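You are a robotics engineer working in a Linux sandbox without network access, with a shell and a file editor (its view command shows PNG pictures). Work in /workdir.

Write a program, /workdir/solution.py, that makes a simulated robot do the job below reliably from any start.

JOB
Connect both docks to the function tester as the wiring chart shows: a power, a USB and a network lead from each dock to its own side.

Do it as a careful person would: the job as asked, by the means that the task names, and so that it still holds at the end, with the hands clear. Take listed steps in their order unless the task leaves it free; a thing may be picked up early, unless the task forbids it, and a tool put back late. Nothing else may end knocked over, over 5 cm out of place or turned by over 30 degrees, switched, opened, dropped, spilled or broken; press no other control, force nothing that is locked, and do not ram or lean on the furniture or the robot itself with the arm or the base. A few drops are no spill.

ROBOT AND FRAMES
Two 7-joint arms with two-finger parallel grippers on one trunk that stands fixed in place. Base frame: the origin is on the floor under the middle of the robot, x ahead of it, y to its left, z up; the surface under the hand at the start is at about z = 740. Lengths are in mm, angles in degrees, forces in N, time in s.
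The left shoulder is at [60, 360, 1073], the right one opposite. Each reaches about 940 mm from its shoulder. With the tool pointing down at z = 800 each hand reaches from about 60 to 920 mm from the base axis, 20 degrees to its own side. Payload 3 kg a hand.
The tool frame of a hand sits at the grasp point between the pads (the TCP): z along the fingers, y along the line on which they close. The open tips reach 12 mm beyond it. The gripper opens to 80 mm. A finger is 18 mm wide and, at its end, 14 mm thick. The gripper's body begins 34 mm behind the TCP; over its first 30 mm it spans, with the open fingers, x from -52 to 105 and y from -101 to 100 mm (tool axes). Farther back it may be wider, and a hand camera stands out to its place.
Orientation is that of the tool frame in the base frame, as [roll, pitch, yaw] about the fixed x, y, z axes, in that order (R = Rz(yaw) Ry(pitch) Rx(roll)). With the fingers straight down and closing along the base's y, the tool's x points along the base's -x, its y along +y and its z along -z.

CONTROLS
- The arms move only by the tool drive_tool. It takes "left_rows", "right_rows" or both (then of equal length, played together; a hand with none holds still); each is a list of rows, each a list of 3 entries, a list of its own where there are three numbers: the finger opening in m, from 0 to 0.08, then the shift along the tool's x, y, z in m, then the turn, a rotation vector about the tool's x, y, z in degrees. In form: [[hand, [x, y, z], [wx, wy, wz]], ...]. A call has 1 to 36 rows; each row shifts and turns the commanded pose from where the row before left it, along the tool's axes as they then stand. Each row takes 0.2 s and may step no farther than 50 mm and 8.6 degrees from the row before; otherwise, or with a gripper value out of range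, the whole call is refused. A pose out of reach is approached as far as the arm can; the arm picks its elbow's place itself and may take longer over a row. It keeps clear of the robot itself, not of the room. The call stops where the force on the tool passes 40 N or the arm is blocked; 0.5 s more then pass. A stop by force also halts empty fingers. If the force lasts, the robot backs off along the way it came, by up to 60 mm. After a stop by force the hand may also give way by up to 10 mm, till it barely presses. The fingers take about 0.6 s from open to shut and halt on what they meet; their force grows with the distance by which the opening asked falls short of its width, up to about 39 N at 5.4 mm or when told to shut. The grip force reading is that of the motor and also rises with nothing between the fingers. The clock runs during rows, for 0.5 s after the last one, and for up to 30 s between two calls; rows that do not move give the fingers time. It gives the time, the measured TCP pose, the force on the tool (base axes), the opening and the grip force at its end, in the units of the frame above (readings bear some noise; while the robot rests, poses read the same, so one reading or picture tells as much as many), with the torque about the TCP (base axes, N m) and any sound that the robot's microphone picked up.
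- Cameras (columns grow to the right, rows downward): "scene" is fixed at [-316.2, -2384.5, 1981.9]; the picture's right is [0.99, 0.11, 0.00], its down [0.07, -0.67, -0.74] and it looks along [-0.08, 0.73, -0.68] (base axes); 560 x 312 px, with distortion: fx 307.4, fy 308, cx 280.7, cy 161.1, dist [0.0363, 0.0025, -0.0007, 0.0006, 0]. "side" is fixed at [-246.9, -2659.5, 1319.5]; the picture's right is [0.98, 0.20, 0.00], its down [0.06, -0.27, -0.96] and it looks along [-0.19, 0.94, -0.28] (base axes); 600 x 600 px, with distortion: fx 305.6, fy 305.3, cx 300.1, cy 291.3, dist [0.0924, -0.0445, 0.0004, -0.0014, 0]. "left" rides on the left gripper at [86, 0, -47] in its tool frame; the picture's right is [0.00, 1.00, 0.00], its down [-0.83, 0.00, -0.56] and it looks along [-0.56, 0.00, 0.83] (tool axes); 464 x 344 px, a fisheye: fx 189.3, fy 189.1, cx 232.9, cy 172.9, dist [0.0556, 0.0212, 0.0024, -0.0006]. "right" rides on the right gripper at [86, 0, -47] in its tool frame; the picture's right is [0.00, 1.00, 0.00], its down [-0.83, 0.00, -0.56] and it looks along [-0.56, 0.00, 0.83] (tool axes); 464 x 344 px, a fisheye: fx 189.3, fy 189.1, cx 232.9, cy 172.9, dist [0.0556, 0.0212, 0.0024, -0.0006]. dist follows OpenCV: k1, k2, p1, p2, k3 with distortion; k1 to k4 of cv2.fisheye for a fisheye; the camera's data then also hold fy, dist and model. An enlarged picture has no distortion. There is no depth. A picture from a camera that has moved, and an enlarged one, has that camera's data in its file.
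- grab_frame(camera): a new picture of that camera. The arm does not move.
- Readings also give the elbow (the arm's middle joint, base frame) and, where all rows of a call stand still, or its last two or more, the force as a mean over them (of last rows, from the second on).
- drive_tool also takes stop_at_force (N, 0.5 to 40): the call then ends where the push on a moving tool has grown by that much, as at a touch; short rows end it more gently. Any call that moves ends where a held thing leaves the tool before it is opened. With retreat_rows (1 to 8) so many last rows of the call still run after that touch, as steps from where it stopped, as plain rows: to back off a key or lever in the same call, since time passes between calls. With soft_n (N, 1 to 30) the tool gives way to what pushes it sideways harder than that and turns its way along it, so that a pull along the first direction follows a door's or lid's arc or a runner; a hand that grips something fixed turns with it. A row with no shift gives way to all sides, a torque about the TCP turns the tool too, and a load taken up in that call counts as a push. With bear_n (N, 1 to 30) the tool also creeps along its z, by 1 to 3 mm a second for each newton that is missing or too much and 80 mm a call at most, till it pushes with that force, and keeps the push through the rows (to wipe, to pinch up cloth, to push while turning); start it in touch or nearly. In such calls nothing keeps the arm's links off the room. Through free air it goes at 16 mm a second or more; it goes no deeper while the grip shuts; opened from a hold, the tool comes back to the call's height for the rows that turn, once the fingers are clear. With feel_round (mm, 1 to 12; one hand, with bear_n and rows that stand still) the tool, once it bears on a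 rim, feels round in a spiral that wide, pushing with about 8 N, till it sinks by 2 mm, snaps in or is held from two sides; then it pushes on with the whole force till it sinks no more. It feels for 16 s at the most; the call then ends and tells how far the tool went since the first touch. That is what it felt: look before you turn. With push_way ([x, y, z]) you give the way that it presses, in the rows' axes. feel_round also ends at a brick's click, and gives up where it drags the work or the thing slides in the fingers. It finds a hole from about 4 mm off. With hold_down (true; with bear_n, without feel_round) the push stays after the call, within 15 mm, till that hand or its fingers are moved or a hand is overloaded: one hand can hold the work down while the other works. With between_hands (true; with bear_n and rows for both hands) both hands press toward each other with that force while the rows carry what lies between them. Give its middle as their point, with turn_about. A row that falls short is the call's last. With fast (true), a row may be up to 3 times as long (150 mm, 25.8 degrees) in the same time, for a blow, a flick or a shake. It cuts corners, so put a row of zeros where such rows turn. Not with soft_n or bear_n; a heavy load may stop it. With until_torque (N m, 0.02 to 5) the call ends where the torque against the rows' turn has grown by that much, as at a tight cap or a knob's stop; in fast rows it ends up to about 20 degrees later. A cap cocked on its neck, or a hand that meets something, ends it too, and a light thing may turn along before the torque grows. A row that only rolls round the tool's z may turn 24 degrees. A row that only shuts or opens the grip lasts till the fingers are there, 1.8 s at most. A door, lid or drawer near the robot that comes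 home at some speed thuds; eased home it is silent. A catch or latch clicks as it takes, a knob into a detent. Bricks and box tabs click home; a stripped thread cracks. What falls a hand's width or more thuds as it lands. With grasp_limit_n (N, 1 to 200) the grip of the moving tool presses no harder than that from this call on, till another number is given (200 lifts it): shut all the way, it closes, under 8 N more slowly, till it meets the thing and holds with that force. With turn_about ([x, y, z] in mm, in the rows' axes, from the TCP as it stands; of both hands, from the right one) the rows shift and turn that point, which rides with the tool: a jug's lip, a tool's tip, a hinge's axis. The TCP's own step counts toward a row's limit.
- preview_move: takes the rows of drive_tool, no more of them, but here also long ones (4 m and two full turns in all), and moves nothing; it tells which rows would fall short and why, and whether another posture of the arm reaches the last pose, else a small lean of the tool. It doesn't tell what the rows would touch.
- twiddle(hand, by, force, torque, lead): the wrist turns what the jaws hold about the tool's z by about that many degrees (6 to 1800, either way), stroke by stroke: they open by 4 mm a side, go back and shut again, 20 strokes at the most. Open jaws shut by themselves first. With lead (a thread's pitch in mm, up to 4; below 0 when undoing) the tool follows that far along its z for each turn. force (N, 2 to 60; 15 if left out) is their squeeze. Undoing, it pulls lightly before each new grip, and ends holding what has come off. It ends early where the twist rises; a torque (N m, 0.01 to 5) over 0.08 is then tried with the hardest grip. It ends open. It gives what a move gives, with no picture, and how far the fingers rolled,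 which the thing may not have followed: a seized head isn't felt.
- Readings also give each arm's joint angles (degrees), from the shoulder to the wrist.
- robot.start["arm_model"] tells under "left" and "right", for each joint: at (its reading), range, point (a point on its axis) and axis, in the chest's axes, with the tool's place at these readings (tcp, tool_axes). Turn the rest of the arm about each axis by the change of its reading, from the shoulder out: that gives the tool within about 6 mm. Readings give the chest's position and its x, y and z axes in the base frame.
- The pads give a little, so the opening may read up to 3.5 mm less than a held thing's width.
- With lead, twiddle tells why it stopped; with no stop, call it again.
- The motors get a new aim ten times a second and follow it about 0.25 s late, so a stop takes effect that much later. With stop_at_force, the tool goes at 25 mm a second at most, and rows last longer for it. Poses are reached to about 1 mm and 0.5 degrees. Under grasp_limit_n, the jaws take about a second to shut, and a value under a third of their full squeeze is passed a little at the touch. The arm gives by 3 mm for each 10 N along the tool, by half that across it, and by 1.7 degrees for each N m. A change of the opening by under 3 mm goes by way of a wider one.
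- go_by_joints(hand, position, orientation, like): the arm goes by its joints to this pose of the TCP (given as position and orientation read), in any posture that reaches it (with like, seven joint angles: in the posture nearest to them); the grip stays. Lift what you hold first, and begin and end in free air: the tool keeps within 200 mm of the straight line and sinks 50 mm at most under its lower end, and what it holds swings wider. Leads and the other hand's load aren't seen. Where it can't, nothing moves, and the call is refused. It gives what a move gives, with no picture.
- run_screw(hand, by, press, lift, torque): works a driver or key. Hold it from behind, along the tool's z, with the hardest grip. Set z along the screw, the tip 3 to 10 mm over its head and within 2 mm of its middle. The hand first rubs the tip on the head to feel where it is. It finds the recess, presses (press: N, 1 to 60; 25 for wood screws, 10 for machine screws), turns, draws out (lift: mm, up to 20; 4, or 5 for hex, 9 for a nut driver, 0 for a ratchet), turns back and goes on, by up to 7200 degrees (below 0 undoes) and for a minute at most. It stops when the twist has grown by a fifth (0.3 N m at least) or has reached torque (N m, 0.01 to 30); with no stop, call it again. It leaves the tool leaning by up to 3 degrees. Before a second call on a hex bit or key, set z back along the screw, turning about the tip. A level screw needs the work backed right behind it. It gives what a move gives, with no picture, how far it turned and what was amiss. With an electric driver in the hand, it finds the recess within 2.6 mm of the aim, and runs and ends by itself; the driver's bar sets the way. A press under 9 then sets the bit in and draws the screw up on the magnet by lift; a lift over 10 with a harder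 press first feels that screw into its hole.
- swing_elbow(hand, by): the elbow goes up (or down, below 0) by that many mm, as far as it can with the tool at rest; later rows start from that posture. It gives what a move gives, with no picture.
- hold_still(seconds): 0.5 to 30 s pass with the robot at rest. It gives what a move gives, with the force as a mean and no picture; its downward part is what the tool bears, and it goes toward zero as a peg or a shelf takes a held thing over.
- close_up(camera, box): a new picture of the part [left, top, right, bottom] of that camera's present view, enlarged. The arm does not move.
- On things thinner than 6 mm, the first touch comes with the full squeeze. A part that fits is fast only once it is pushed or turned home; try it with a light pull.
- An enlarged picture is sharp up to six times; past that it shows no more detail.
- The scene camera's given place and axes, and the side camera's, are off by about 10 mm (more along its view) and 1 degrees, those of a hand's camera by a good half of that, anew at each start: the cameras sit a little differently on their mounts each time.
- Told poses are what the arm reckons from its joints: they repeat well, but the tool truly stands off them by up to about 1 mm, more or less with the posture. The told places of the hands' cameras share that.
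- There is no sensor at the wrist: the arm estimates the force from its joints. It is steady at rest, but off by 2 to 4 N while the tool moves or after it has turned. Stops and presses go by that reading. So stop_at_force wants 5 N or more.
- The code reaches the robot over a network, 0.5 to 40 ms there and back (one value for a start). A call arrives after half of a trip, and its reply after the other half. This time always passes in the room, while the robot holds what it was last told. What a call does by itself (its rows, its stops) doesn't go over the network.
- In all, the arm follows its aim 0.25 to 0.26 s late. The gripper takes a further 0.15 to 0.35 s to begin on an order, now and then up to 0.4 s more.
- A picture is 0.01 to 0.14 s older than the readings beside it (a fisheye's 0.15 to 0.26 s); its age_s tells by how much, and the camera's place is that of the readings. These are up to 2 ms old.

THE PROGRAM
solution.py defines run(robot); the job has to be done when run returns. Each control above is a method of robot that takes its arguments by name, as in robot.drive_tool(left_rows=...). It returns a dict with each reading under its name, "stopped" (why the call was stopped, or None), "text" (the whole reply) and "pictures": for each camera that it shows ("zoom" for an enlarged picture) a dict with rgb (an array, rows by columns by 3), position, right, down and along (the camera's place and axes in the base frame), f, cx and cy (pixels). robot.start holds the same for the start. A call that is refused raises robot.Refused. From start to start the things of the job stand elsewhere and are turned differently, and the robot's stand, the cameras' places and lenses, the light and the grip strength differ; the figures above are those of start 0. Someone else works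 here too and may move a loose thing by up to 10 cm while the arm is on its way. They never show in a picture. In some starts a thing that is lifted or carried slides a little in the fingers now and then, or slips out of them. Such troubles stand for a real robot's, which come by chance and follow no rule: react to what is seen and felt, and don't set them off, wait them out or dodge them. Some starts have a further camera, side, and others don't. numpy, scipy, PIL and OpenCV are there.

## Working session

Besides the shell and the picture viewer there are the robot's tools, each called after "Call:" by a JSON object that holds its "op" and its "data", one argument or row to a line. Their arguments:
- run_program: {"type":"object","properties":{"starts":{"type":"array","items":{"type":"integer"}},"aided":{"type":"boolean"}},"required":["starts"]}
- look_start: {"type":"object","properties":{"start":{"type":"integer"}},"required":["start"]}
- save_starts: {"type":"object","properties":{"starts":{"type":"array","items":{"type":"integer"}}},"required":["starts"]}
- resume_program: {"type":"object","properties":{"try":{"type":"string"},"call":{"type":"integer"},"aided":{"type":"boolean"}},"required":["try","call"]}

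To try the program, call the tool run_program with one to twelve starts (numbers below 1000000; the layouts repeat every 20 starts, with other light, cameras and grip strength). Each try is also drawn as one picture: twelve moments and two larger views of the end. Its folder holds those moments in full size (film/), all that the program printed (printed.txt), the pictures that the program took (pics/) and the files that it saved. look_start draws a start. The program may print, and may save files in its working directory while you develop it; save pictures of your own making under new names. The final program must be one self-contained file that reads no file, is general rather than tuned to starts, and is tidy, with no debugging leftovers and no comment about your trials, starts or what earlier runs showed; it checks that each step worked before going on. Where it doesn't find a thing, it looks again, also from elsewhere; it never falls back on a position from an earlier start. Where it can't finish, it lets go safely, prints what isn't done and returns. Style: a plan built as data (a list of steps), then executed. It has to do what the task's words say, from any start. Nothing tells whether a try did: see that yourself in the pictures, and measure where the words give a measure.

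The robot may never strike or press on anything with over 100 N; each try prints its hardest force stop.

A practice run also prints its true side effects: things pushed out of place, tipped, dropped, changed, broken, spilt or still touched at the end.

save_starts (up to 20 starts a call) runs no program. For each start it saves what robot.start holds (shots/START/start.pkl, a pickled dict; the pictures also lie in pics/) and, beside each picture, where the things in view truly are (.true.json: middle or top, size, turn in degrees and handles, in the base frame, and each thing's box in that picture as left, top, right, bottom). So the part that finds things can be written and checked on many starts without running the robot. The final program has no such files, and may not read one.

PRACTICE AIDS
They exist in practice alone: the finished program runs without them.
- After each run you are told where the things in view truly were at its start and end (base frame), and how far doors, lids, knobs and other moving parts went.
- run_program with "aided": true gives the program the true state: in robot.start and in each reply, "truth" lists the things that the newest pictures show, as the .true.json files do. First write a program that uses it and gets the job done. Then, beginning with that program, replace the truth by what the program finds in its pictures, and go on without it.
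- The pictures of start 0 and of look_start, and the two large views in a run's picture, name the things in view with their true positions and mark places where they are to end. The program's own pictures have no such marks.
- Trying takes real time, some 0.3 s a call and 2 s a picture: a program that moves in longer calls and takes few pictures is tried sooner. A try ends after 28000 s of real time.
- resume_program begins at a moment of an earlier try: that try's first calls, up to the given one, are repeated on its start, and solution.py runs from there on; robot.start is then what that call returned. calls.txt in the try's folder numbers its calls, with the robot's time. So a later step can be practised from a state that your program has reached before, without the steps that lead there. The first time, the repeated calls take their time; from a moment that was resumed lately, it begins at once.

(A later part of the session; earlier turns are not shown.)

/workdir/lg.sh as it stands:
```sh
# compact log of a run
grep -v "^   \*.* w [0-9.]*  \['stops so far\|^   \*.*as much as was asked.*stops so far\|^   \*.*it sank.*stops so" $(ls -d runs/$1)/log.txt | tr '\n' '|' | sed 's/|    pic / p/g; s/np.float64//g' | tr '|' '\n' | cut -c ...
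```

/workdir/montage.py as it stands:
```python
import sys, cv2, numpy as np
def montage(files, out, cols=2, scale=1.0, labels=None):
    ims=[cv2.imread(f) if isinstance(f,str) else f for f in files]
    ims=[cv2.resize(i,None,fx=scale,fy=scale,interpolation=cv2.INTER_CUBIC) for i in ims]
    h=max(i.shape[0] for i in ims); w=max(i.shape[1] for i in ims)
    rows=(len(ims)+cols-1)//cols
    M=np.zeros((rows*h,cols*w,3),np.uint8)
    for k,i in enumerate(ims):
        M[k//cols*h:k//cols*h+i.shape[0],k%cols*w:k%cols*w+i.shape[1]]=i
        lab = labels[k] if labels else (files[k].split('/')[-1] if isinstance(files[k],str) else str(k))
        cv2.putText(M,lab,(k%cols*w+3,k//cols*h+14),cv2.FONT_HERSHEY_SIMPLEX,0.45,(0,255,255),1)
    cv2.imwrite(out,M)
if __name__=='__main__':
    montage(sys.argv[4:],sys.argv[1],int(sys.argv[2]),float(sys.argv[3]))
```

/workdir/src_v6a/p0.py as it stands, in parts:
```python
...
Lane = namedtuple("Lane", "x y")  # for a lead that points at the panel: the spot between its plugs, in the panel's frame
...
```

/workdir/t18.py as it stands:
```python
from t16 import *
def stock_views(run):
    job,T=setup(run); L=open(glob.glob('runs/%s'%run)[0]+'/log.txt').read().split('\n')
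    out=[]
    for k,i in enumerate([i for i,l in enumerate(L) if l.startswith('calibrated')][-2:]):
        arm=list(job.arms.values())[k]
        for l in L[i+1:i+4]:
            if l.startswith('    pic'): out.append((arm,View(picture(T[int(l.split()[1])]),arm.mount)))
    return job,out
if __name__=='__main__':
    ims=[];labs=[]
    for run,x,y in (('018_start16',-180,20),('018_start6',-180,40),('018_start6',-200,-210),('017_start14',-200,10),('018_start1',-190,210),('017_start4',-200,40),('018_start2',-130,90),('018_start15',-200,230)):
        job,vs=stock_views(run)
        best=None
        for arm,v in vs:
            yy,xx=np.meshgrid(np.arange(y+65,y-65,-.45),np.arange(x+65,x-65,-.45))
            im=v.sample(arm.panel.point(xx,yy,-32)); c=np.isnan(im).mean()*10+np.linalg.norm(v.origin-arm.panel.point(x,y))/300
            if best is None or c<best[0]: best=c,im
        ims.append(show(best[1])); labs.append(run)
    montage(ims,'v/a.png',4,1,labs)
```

```bash
cd /workdir && cat > lh.sh <<'EOF'
sh lg.sh $1 ${2:-130} | grep -v "held:\|push:\|feel:\|^stock\|^calib\|^berth" | sed 's/ lead//; s/np.int64//g; s/\.0\([],:)]\)/\1/g; s/\[-*[0-9. -]*\] True \[.*\]/ok/; s/Lane(x=\([-0-9]*\), y=\([-0-9.]*\))/<\1,\2>/g; s/ \[-*[0-9]*, -*[0-9]*\] (/ (/; s/ 1\.[34][0-9])/)/g; s/ 0\.9[0-9])/)/g; s/right /r./g; s/left /l./g; s/network/net/; s/power/pow/' | tr '\n' '|' | sed 's/|  grasp:/ G/g; s/|  bear://g; s/|  lay down at/ L/g; s/|  lift [a-zA-Z.]* / lift /g; s/| plug/ plug/g; s/|  move/ move/g; s/ p[0-9]* p[0-9]* p[0-9]* ok/ ok/g' | tr '|' '\n'
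EOF
sh lh.sh 026_start16 150 | head -60
```

```text
    pic 13 p16 p21 p26 p31 p35 p39 p43
lay out r.pow [<-100,-154>, <-100,-155>]  p119
== r.pow (-49,-178 -12°) (-39,-126 -12°) lift r.at [-207. -116.] to <-100,-154> G cost 0.0 open 18 yaw 82 z -0.3 width 2.4
!! 135 sort_out right: the slipped from the fingers p142 p146 p150 p163 p167 p171
lay out l.net [<-100,154>]  p175
== l.net (-67,151 12°) (-82,202 18°) lift l.at [-232.  130.] to <-100,154> G cost 0.0 open 18 yaw -72 z -0.9 width 2.0
!! 184 sort_out right: the slipped from the fingers p200 p204 p208 p221 p225 p229
lay out l.USB [<-100,324>]  p232
== l.USB (34,318 6°) (27,369 6°) lift l.at [-135.  319.] to <-100,324> G cost 0.0 open 18 yaw -70 z -0.7 width 2.4 p265
== l.USB (-95,292 -6°) (-99,348 -6°)
lay out l.net [<-100,154>]  p269
== l.net (-70,151 18°) (-91,201 12°) lift l.at [-233.  121.] to <-100,154> G cost 0.3 open 18 yaw -60 z -0.7 width 2.4
!! 282 sort_out right: the slipped from the fingers p296 p300 p304 p317 p321 p325
lay out r.pow [<-100,-154>, <-100,-155>]  p337
== r.pow (-57,-196 12°) (-64,-120 18°) lift r.at [-222. -185.] to <-100,-154> G cost 0.0 open 18 yaw 96 z -0.6 width 2.4
!! 348 sort_out right: the slipped from the fingers p356 p360 p364 p377 p381 p385
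lay out l.net [<-100,154>]  p389
== l.net (-43,120 -18°) (-35,232 0°) lift l.at [-196.  194.] to <-100,154> G cost 0.0 open 18 yaw -88 z -1.0 width 2.4 p420
== l.net (-97,120 -6°) (-106,193 0°)
lay out r.pow [<-100,-154>, <-100,-155>]  p431
== r.pow (-86,-204 12°) (-90,-123 12°) lift r.at [-249. -182.] to <-100,-154> G cost 0.0 open 18 yaw 93 z -0.8 width 2.4
!! 443 sort_out right: the slipped from the fingers p450 p454 p458 p471 p475 p479
lay out r.pow [<-100,-154>, <-100,-155>]  p491
== r.pow (-95,-201 -162°) (-145,-134 -162°) p494 move r.pow (-145,-134 -165°) by 12.0 at 4.0 G cost 1.0 open 24 yaw 15 z -0.3 width 11.2 L (-131,-152 -85°) p515
== r.pow (-101,-197 -114°) (-131,-154 -90°) p518 move r.pow (-101,-196 -114°) by 12.0 at 4.0 G cost 0.6 open 24 yaw -114 z 0.1 width 11.2 L (-83,-210 -34°) p542
== r.pow (-83,-211 -30°) (-125,-148 48°)
lay out r.USB [<-155,-54>]  p546
== r.USB (-96,-65 -24°) (-75,-18 -24°) lift r.at [-238.    8.] to <-155,-54> G cost 1.5 open 18 yaw 108 z -0.7 width 2.0
!! 556 sort_out right: the slipped from the fingers p565 p569 p573 p586 p590 p594
lay out r.pow [<-100,-154>, <-100,-155>]  p606
== r.pow (-83,-210 -30°) (-124,-147 48°) lift r.at [-244. -154.] to <-100,-154> G cost 0.0 open 18 yaw 50 z -0.6 width 2.0
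!! 614 sort_out right: the slipped from the fingers p621 p625 p629 p642 p646 p650
lay out r.pow [<-100,-154>, <-100,-155>]  p662
== r.pow (-86,-209 -30°) (-123,-149 42°) lift r.at [-250. -165.] to <-100,-154> G cost 0.0 open 18 yaw 56 z -0.7 width 2.0
!! 670 sort_out right: the slipped from the fingers p677 p681 p685 p698 p702 p706
lay out r.USB [<-155,-54>, <-100,-55>] covered p719
== r.USB (-102,-66 -24°) (-83,-16 -24°) lift r.at [-246.   22.] to <-155,-54> G cost 0.0 open 18 yaw 70 z -0.5 width 2.4 p749
== r.USB (-153,-80 0°) (-157,-21 0°) p752 p756 p760 p773 p777 p781
lay out l.pow [<-155,54>] covered p786
== l.pow (-48,48 30°) (-62,98 30°) lift l.at [-201.   -1.] to <-155,54> G cost 0.3 open 18 yaw -88 z -0.3 width 2.4 p816
== l.pow (-167,21 6°) (-153,95 6°) p819 p823 p827 p840 p844 p848
lay out r.net [<-100,-252>]  p852
== r.net (-150,-263 0°) (-150,-211 0°) p855 move r.net (-150,-263 -0°) by 15.0 at 4.0 G cost 0.0 open 27 yaw -0 z -0.5 width 14.0 L (-80,-266 -0°) p871
== r.net (-81,-266 18°) (-144,-212 24°) p874 move r.net (-144,-211 27°) by 15.0 at 4.0 G cost 0.1 open 27 yaw 27 z -1.2 width 14.0 L (-64,-176 -0°) p891
== r.net (-78,-262 -12°) (-64,-175 0°)
lay out r.net [<-100,-252>]  p894
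== r.net (-79,-262 -12°) (-65,-176 0°) lift r.at [-234. -190.] to <-100,-252> G cost 1.0 open 9 yaw 82 z -0.7 width 2.4 p924
== r.net (-101,-283 0°) (-100,-226 -6°) p927
== r.pow (-90,-209 -24°) (-123,-150 42°) p930 plug (-123,-149 43°) -> -104.0 0.0 G cost 0.0 open 24 yaw 43 z -0.2 width 10.8 ok p957
== r.pow [-184] (-98,-174 -96°) p960 plug (-99,-175 -96°) -> -184.0 1.5 G cost 1.5 open 33 yaw -72 z -0.5 width 11.2 p973 p975 p977 [-1.4  0.1  3.8] False [-12.9  -1.8   2. ] p985 p987 p989 [-2.9  0.4  4.2] False [-15.2  -2.3   2.4] L (-115,-184 -0°)
!! 1000 connect r.pow: the plug did not snap in
   * 1001 r [ 560.4 -172.6  890.5] F [-0.1  0.2  0.9] w 19.2  ['heard: thud'] p1005
== r.pow [-184] (-93,-184 -48°) p1008 plug (-93,-184 -45°) -> -184.0 0.0 G cost 0.0 open 24 yaw -45 z -0.2 width 11.2 p1020 p1022 p1024 [-2.5  0.1  2.8] False [-16.6  -1.    3.7] p1032 p1034 p1036 [-2.8 -0.4  1.9] False [-16.6  -1.    4.6] L (-115,-184 -0°)
!! 1047 connect r.pow: the plug did not snap in p1052
== r.pow [-184] (-110,-185 -54°) p1055 plug (-110,-185 -52°) -> -184.0 None move r.pow (-110,-185 -52°) by 12.0 at 4.0 G cost 2.0 open 24 yaw -52 z -0.5 width 11.2 L (-115,-184 -0°) p1073
== r.pow [-184] (-104,-194 -48°) p1076 plug (-105,-194 -49°) -> -184.0 0.0 G cost 0.0 open 24 yaw -49 z -0.8 width 11.2 ok p1104
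== r.net (-101,-284 0°) (-100,-224 0°) p1116
== l.pow (-167,21 6°) (-153,94 6°) p1119 move l.pow (-167,21 5°) by 12.0 at 4.0 G cost 0.0 open 24 yaw 5 z -0.8 width 11.2 L (-80,37 -0°) p1135
== l.pow (-81,37 18°) (-151,96 18°) p1138 move l.pow (-151,97 18°) by 12.0 at 4.0 G cost 0.5 open 24 yaw 18 z 3.0 width 11.2 L (-80,79 -0°) p1156
== l.pow (-81,36 18°) (-79,79 0°) p1168
```

```bash
cd /workdir && sh lh.sh 026_start1 150 | grep -v " plug .* ok" | cut -c1-260 | head -60; echo; sh lh.sh 026_start17 150 | grep -v " plug .* ok"| cut -c1-260 | head -60
```

```text
    pic 12 p17 p22 p27 p34 p39 p43 p47
lay out r.net [<-80,-252>, <-100,-255>]  p131
== r.net (-134,-297 -36°) (-105,-254 -36°) lift l.at [-252. -179.] to <-80,-252> G cost 0.0 open 18 yaw -112 z -0.5 width 2.9 p179
== r.net (-77,-279 0°) (-81,-241 -12°)
lay out r.pow [<-100,-154>, <-100,-155>]  p182
== r.pow (-99,-186 -30°) (-70,-143 -30°) lift r.at [-222.  -72.] to <-100,-154> G cost 0.0 open 18 yaw 56 z 0.5 width 2.9 p211
== r.pow (-89,-170 0°) (-101,-120 0°)
lay out r.USB [<-155,-54>]  p214
== r.USB (-90,-89 -18°) (-73,-40 -18°) lift r.at [-237.   -9.] to <-155,-54> G cost 0.0 open 18 yaw 74 z -0.4 width 3.2 p244
== r.USB (-152,-84 0°) (-157,-21 0°)
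lay out l.pow [<-155,54>, <-100,55>]  p254
== l.pow (-74,36 -12°) (-62,87 -12°) lift l.at [-228.  103.] to <-155,54> G cost 0.0 open 18 yaw -101 z -0.7 width 2.9 p290
== l.pow (-153,18 0°) (-161,92 0°)
lay out r.net [<-80,-252>]  p300
== r.net (-77,-279 0°) (-80,-241 -12°) lift l.at [-242. -251.] to <-80,-252> G cost 0.0 open 18 yaw -74 z -0.4 width 2.9 p347
== r.net (-73,-283 -6°) (-85,-228 -6°)
lay out l.USB [<-60,324>, <-100,295>] covered p357
== l.USB (-50,245 18°) (-65,295 12°) lift r.at [-218.  218.] to <-60,324> G cost 3.4 open 18 yaw 119 z -0.7 width 3.5 p402
== l.USB (-52,308 0°) (-66,365 -6°) p407 p411 p417 p429 p433 p437
lay out l.net [<-100,154>]  p447
== l.net (-85,275 0°) (-33,341 0°) p451 move l.net (-84,275 1°) by 15.0 at 4.0
   * 457 l [442.  285.4 752.7] F [-0.8  1.  -0.6] w 26.9 stopped in row 12 (l.hand): the force on the tool passed its limit at 40  G cost 0.2 open 27 yaw 1 z 0.3 width 14.4 L (-57,271 -0°) p470
== l.net (-58,271 0°) (-33,341 0°) p474 move l.net (-33,340 -3°) by 4.0 at 62.0 G cost 3.3 open 16 yaw -0 z -0.8 width 2.9 L (-49,337 -0°) p494
== l.net (-58,271 0°) (-48,337 0°)
lay out l.net [<-100,154>, <-100,155>]  p497
== l.net (-58,271 0°) (-48,337 0°) p501 move l.net (-58,271 -0°) by 15.0 at 4.0 G cost 0.5 open 20 yaw -0 z -0.4 width 14.4 L (-57,267 -0°) p517
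== l.net (-57,265 0°) (-49,336 0°) p521 move l.net (-48,337 2°) by 4.0 at 52.0 G cost 2.8 open 16 yaw 5 z -0.3 width 2.6 L (-49,333 -0°) p541
== l.net (-57,266 0°) (-49,333 0°)
lay out l.net [<-100,154>]  p544
== l.net (-57,265 0°) (-49,333 0°) lift r.at [-204.  330.] to <-100,154> G cost 2.7 open 9 yaw 36 z -0.8 width 2.9 p589
== l.net (-117,170 30°) (-115,210 24°)
lay out l.USB [<-60,324>]  p593
== l.USB (-65,369 0°) (-54,309 0°) p598 move l.USB (-66,368 -3°) by 17.0 at 4.0 G cost 0.0 open 29 yaw -3 z -0.6 width 16.3 L (-49,368 -0°) p620
== l.USB (-51,308 0°) (-47,368 0°) p624 move l.USB (-55,309 1°) by 17.0 at 4.0 G cost 0.0 open 29 yaw 1 z -0.5 width 16.3 L (-49,310 -0°) p642
== l.USB (-52,311 0°) (-48,368 0°)
lay out l.net [<-100,154>]  p646
== l.net (-117,169 30°) (-115,208 18°) lift l.at [-269.  135.] to <-100,154> G cost 0.0 open 18 yaw -87 z -0.0 width 2.2 p688
== l.net (-102,140 18°) (-93,177 0°)
lay out l.USB [<-60,324>]  p692
== l.USB (-48,367 0°) (-55,310 0°) lift r.at [-213.  348.] to <-60,324>
!! 704 sort_out right: a move was refused: it found no way there; nothing moved p709 p713 p717 p727 p731 p737
inspect {-104: (-0.5), -32: (-0.5), -68: (-0.5), -184: (-0.75), -256: (-0.5), -220: (-0.5)} p958
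== l.USB [220] (-62,329 66°) p1069 plug (-60,330 65°) -> 220.0 None move l.USB (-60,330 65°) by 17.0 at 4.0 G cost 1.4 open 33 yaw 77 z 0.4 width 16.3 L (-74,308 -0°) p1094
== l.pow (-153,18 0°) (-152,104 6° 1.18) p1135 plug (-151,105 6°) -> 184.0 None move l.pow (-151,105 6°) by 4.0 at 33.0 G cost 2.2 open 16 yaw 4 z -0.6 width 2.6 L (-175,103 -0°) p1155
inspect {32: (-0.75), 68: (-0.75), 104: (-1), 256: (-0.75), 220: (-0.75), 184: (-0.75)} p1243 p1247
inspect {-104: (-0.5), -32: (-0.25), -68: (-0.5), -184: (-0.75), -256: (-0.75), -220: (-0.75)}
!! 1252 All sixs are plugged in.

    pic 13 p16 p21 p26 p31 p35 p39 p43
lay out r.net [<-100,-252>, <-100,-255>]  p118
== r.net (-136,-297 -30°) (-109,-252 -30°) lift r.at [-263. -189.] to <-100,-252>
   * 125 r [ 417.1 -177.5  753. ] F [-0.1  0.6 -0.2] w 18.1 stopped in row 12 (r.hand): the force on the tool passed its limit at 4  G cost 0.0 open 18 yaw 72 z -0.1 width 2.5 p151
== r.net (-99,-286 0°) (-101,-221 0°)
lay out l.pow [<-155,54>]  p163
== l.pow (-114,19 6°) (-121,71 6°) lift l.at [-265.    1.] to <-155,54> G cost 2.8 open 18 yaw -21 z -0.1 width 2.3 p190
== l.pow (-170,19 -6°) (-167,57 -18°)
lay out r.USB [<-155,-54>, <-100,-55>]  p203
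== r.USB (-53,-101 30°) (-78,-56 30°) p206 move r.USB (-78,-57 29°) by 17.0 at 4.0 G cost 0.0 open 29 yaw 29 z -0.1 width 16.0 L (-58,-42 0°) p223
== r.USB (-52,-102 30°) (-58,-41 12°) p226 move r.USB (-52,-103 30°) by 17.0 at 4.0
   * 232 r [624.5 -92.4 753. ] F [ 0.3 -0.4  1.3] w 28.1 stopped in row 1 (r.hand): the force on the tool passed its limit at 40  G cost 1.5 open 39 yaw 6 z -0.3 width 28.1
!! 232 sort_out right: the fingers shut to 28.1 mm instead of 17 mm p239 p243 p247 p260 p264 p268
lay out l.pow [<-155,54>]  p273
== l.pow (-169,19 -6°) (-167,56 -18°) p276 move l.pow (-170,19 -8°) by 12.0 at 4.0 G cost 0.2 open 24 yaw -8 z -0.1 width 11.0 L (-79,-2 0°) p292
== l.pow (-80,-2 18°) (-156,65 36°) p295 move l.pow (-156,65 35°) by 12.0 at 4.0 G cost 0.0 open 24 yaw 35 z 0.6 width 11.0 L (-79,48 0°) p315
== l.pow (-79,-1 12°) (-78,47 0°)
lay out l.USB [<-100,324>, <-100,255>]  p319
== l.USB (-167,231 24°) (-191,276 24°) p322 move l.USB (-193,277 26°) by 17.0 at 4.0 G cost 0.0 open 29 yaw 26 z -0.2 width 16.1 L (-80,323 0°) p341
== l.USB (-154,225 -42°) (-75,323 0°) p344 move l.USB (-156,227 -42° 0.87) by 17.0 at 4.0 G cost 0.0 open 29 yaw -42 z -0.3 width 16.1 L (-80,265 0° 0.87) p363
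== l.USB (-79,264 0°) (-73,321 -6°)
lay out l.net [<-100,154>]  p367
== l.net (-158,118 -6°) (-149,168 -6°) p370 move l.net (-158,117 -9°) by 15.0 at 4.0 G cost 0.0 open 27 yaw -9 z -0.5 width 14.3 L (-79,106 0°) p386
== l.net (-80,104 12°) (-142,166 24°) p389 move l.net (-143,166 26°) by 15.0 at 4.0 G cost 0.0 open 27 yaw 26 z -0.4 width 14.2 L (-79,164 0°) p405
== l.net (-79,107 0°) (-78,164 0°)
lay out l.USB [<-100,324>]  p409
== l.USB (-79,264 0°) (-74,322 0°) lift l.at [-244.  294.] to <-100,324> G cost 0.0 open 18 yaw -82 z -0.4 width 2.5 p438
== l.USB (-94,294 0°) (-97,356 0°)
lay out l.net [<-100,154>]  p442
== l.net (-79,106 0°) (-78,163 0°) lift l.at [-242.  140.] to <-100,154> G cost 0.0 open 18 yaw -90 z -0.2 width 2.2 p473
== l.net (-100,121 0°) (-105,195 0°)
lay out l.USB [<-100,324>]  p477
== l.USB (-97,356 0°) (-93,293 0°) p480 move l.USB (-98,356 -1°) by 17.0 at 4.0 G cost 0.0 open 29 yaw -1 z 0.6 width 16.0 L (-50,354 0°) p498
== l.USB (-93,292 -12°) (-46,353 0°) p501 move l.USB (-96,293 -11°) by 17.0 at 4.0 G cost 0.0 open 29 yaw -11 z -0.2 width 16.0 L (-58,296 0°) p517
== l.USB (-53,295 0°) (-45,351 -6°)
lay out l.pow [<-155,54>, <-100,55>]  p522
== l.pow (-79,-1 12°) (-79,46 0°) lift l.at [-241.   17.] to <-155,54> G cost 0.0 open 18 yaw -87 z 0.4 width 2.9 p552
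== l.pow (-157,22 6°) (-159,95 0°)
lay out r.USB [<-155,-54>, <-100,-55>]  p565
== r.USB (-48,-103 12°) (-58,-42 12°) lift r.at [-211. -100.] to <-155,-54> G cost 1.2 open 18 yaw 69 z -0.5 width 2.5 p593
== r.USB (-162,-80 6°) (-157,-17 6°)
lay out r.pow [<-100,-154>]  p596
== r.pow (-76,-201 -18°) (-61,-149 -18°) lift r.at [-226. -122.] to <-100,-154> G cost 0.0 open 18 yaw 75 z -0.4 width 2.3 p627
== r.pow (-97,-186 0°) (-105,-114 0°)
lay out l.USB [<-100,324>]  p637
== l.USB (-53,295 0°) (-45,352 -6°) lift l.at [-218.  328.] to <-100,324> G cost 0.0 open 18 yaw -87 z 0.6 width 2.6 p667
== l.USB (-99,289 0°) (-94,355 0°) p677
== r.USB (-158,-91 6°) (-157,-17 6°) p812
== l.pow (-157,22 6°) (-158,95 0°) p816 move l.pow (-159,95 1°) by 12.0 at 4.0 G cost 0.5 open 16 yaw 1 z -0.2 width 11.0 L (-79,84 0°) p832
== l.pow (-153,20 -12°) (-79,83 -12°) p835 move l.pow (-155,20 -11°) by 12.0 at 4.0 G cost 0.5 open 16 yaw -11 z -0.2 width 11.0 L (-79,34 0°) p851
== l.pow (-79,33 0°) (-79,85 -12°) p864
inspect {-104: (-0.25), -32: (0), -68: (0), -184: (-0.25), -256: (-0.5), -220: (-0.25)} p942
== l.net (-100,121 0°) (-104,194 0°) p945
== l.pow (-79,33 0°) (-79,85 -12°) lift l.at [-238.   70.] to <-155,54> G cost 0.0 open 18 yaw -92 z -0.3 width 2.6 p975
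== l.pow (-155,19 0°) (-160,93 0°) p978
inspect {32: (-0.25), 68: (0), 104: (-0.25), 256: (-0.25), 220: (-0.25), 184: (-0.5)} p1180 p1184
inspect {-104: (-0.25), -32: (0), -68: (0), -184: (-0.25), -256: (-0.5), -220: (-0.5)}
!! 1189 All sixs are plugged in.
```

```bash
cd /workdir && python3 pics.py 026_start1 4 0.8 357 402 447 589 && cp v/a.png v/b.png && python3 pics.py 026_start17 4 0.8 163 190 203 565 && python3 -c "
import cv2,numpy as np
a=cv2.imread('v/b.png');b=cv2.imread('v/a.png');w=min(a.shape[1],b.shape[1]);cv2.imwrite('v/a.png',np.vstack([a[:,:w],b[:,:w]]))"; cat t19.py | head -40; cat t24.py
```

```text
from t18 import *
def note(*a): pass
import t16; t16.note=note
def stock(run):
    job,vs=stock_views(run); charts=[]
    for k,(arm,v) in enumerate(vs):
        x,y,_=LOOKOUTS[k%3]
        c=Chart(arm.panel,v,arm.panel.point(x+60,arm.side*y,-SOCKET_HEIGHT),220); charts.append(c)
        job.sightings=merged(job.sightings+[p for p in job.loose_plugs(c) if p.score>0.95])
    job.share_out(); return job,charts
def mosaic(job,charts,s=1.3):
    yy,xx=np.meshgrid(np.arange(400,-400,-s),np.arange(70,-310,-s)); pts=job.panel.point(xx,yy,7-SOCKET_HEIGHT)
    im=np.zeros(pts.shape); best=np.full(xx.shape,1e9)
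    for c in charts:
        a=c.view.sample(pts); d=np.linalg.norm(pts-c.view.origin,axis=-1)+1e10*np.isnan(a[...,0]); m=d<best; im[m]=a[m]; best[m]=d[m]
    px=lambda p:(int(round((400-job.panel.local(p)[1])/s)),int(round((70-job.panel.local(p)[0])/s)))
    return show(im),px
if __name__=='__main__':
    ims=[];labs=[]
    for run in sys.argv[1:]:
        job,charts=stock(run); im,px=mosaic(job,charts)
        print(run,[len(p.course) for l in job.leads for p in l.plugs])
        for l in job.leads:
            for p in l.plugs:
                for k in p.course: cv2.circle(im,px(k.point),1,(255,0,255) if k.shown>.5 else (0,0,0),-1)
        for a,b in combinations(job.leads,2):
            c=[[(int(i),'+' if t else '-',float(m),float(h)) for i,t,m,h in crossings(p,q)] for p in a.plugs for q in b.plugs]
            if any(c): print('   ',a,'/',b,' | '.join(' '.join('%d%s(%.1f,%.1f)'%x for x in cc) for cc in c))
        ims.append(im); labs.append(run)
    montage(ims,'v/a.png',2,1,labs)
from t16 import *
from multiprocessing import Pool
class R: start=pickle.load(open('shots/0/start.pkl','rb'))
job=Job(R)
def cell(a):
    hand,py,x,y,yaw,z=a
    arm=job.arms[hand]; arm.chain.elbow_room=py+WALL-125 if arm.side>0 else 520
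    q=arm.chain.posture(Pose(np.array([x,y,z],float),tool_axes(yaw,0)))
    return '.' if q is None else '#'
if __name__=='__main__':
  print(job.arms['left'].chain.low,job.arms['left'].chain.high)
  ys=range(480,-440,-40)
  with Pool(4) as pool:
    for hand in SIDES:
      for yaw in (90,-90):
        print(hand,yaw,'y 480..-400; z=753 | z=960')
        for x in (450,400,350,300,250,200):
            print(x,' | '.join(''.join(pool.map(cell,[(hand,10,x,y,yaw,z) for y in ys])) for z in (753,960)))
```

View /workdir/v/a.png

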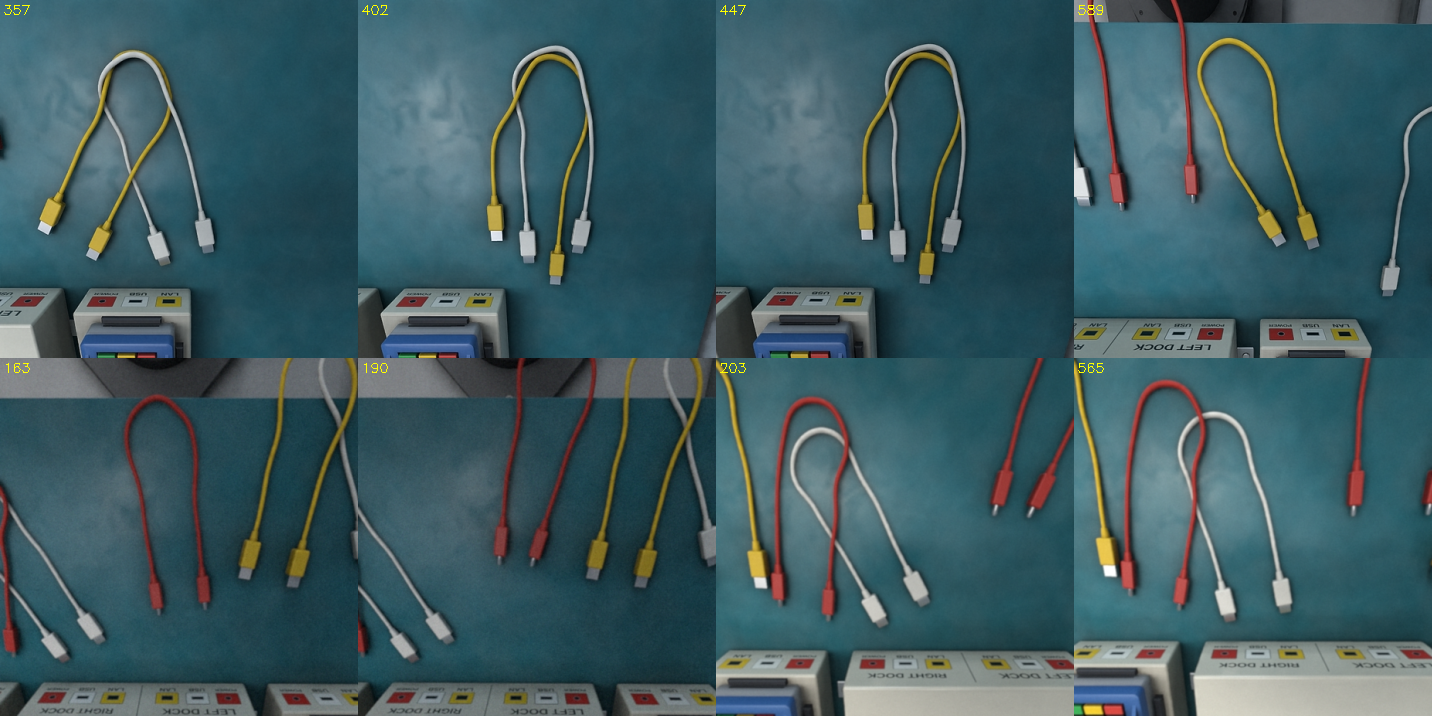

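```bash
cd /workdir && ls runs | tr '\n' ' '; echo; cat t18.py | head -30; head -12 t16.py; nproc
```

```text
002_start1 003_start0 004_start0 005_start0 006_start0 007_start0 007_start17 007_start19 008_start17 009_start0 010_start0 011_start0 012_start1 012_start10 012_start2 012_start3 012_start4 012_start5 012_start6 012_start7 012_start8 012_start9 013_start10 014_start9 015_start3 016_start10 017_start10 017_start11 017_start14 017_start3 017_start4 017_start5 018_start0 018_start1 018_start14 018_start15 018_start16 018_start18 018_start2 018_start6 019_start12 019_start14 019_start16 019_start18 019_start6 019_start7 019_start8 019_start9 020_start1 020_start12 020_start13 020_start14 020_start17 020_start18 020_start19 020_start3 021_start17 022_start17 023_start1 024_start1 025_start1 026_start1 026_start12 026_start14 026_start16 026_start17 026_start6 
from t16 import *
def stock_views(run):
    job,T=setup(run); L=open(glob.glob('runs/%s'%run)[0]+'/log.txt').read().split('\n')
    out=[]
    for k,i in enumerate([i for i,l in enumerate(L) if l.startswith('calibrated')][-2:]):
        arm=list(job.arms.values())[k]
        for l in L[i+1:i+4]:
            if l.startswith('    pic'): out.append((arm,View(picture(T[int(l.split()[1])]),arm.mount)))
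    return job,out
if __name__=='__main__':
    ims=[];labs=[]
    for run,x,y in (('018_start16',-180,20),('018_start6',-180,40),('018_start6',-200,-210),('017_start14',-200,10),('018_start1',-190,210),('017_start4',-200,40),('018_start2',-130,90),('018_start15',-200,230)):
        job,vs=stock_views(run)
        best=None
        for arm,v in vs:
            yy,xx=np.meshgrid(np.arange(y+65,y-65,-.45),np.arange(x+65,x-65,-.45))
            im=v.sample(arm.panel.point(xx,yy,-32)); c=np.isnan(im).mean()*10+np.linalg.norm(v.origin-arm.panel.point(x,y))/300
            if best is None or c<best[0]: best=c,im
        ims.append(show(best[1])); labs.append(run)
    montage(ims,'v/a.png',4,1,labs)
import pickle,time,sys
for f in ('p0','p1','p2','p3','p4'): exec(open(f'src/{f}.py').read())
np.set_printoptions(precision=2, suppress=True, linewidth=200)
def note_reply(*a): pass
def note(*a): print(*a)
def brief(panel, plugs): return ' '.join('(%.0f,%.0f %.0f° %.2f)' % (*panel.local(p.middle)[:2], wrapped(p.yaw), p.score) for p in plugs)
from pics import table, picture
from montage import montage
import glob,re
def show(im): return np.nan_to_num(im).clip(0,255).astype(np.uint8)[:,:,::-1].copy()
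def setup(run):
    class R: start=pickle.load(open('shots/0/start.pkl','rb'))
2
```

```bash
cd /workdir && ls runs/026_start6/film | head -20; python3 pics.py 026_start6 4 0.8 662 680 684 858
```

```text
00_0s.png
01_97s.png
02_249s.png
03_470s.png
04_795s.png
05_1222s.png
06_1854s.png
07_2403s.png
08_2958s.png
09_3452s.png
10_4244s.png
11_5107s.png
```

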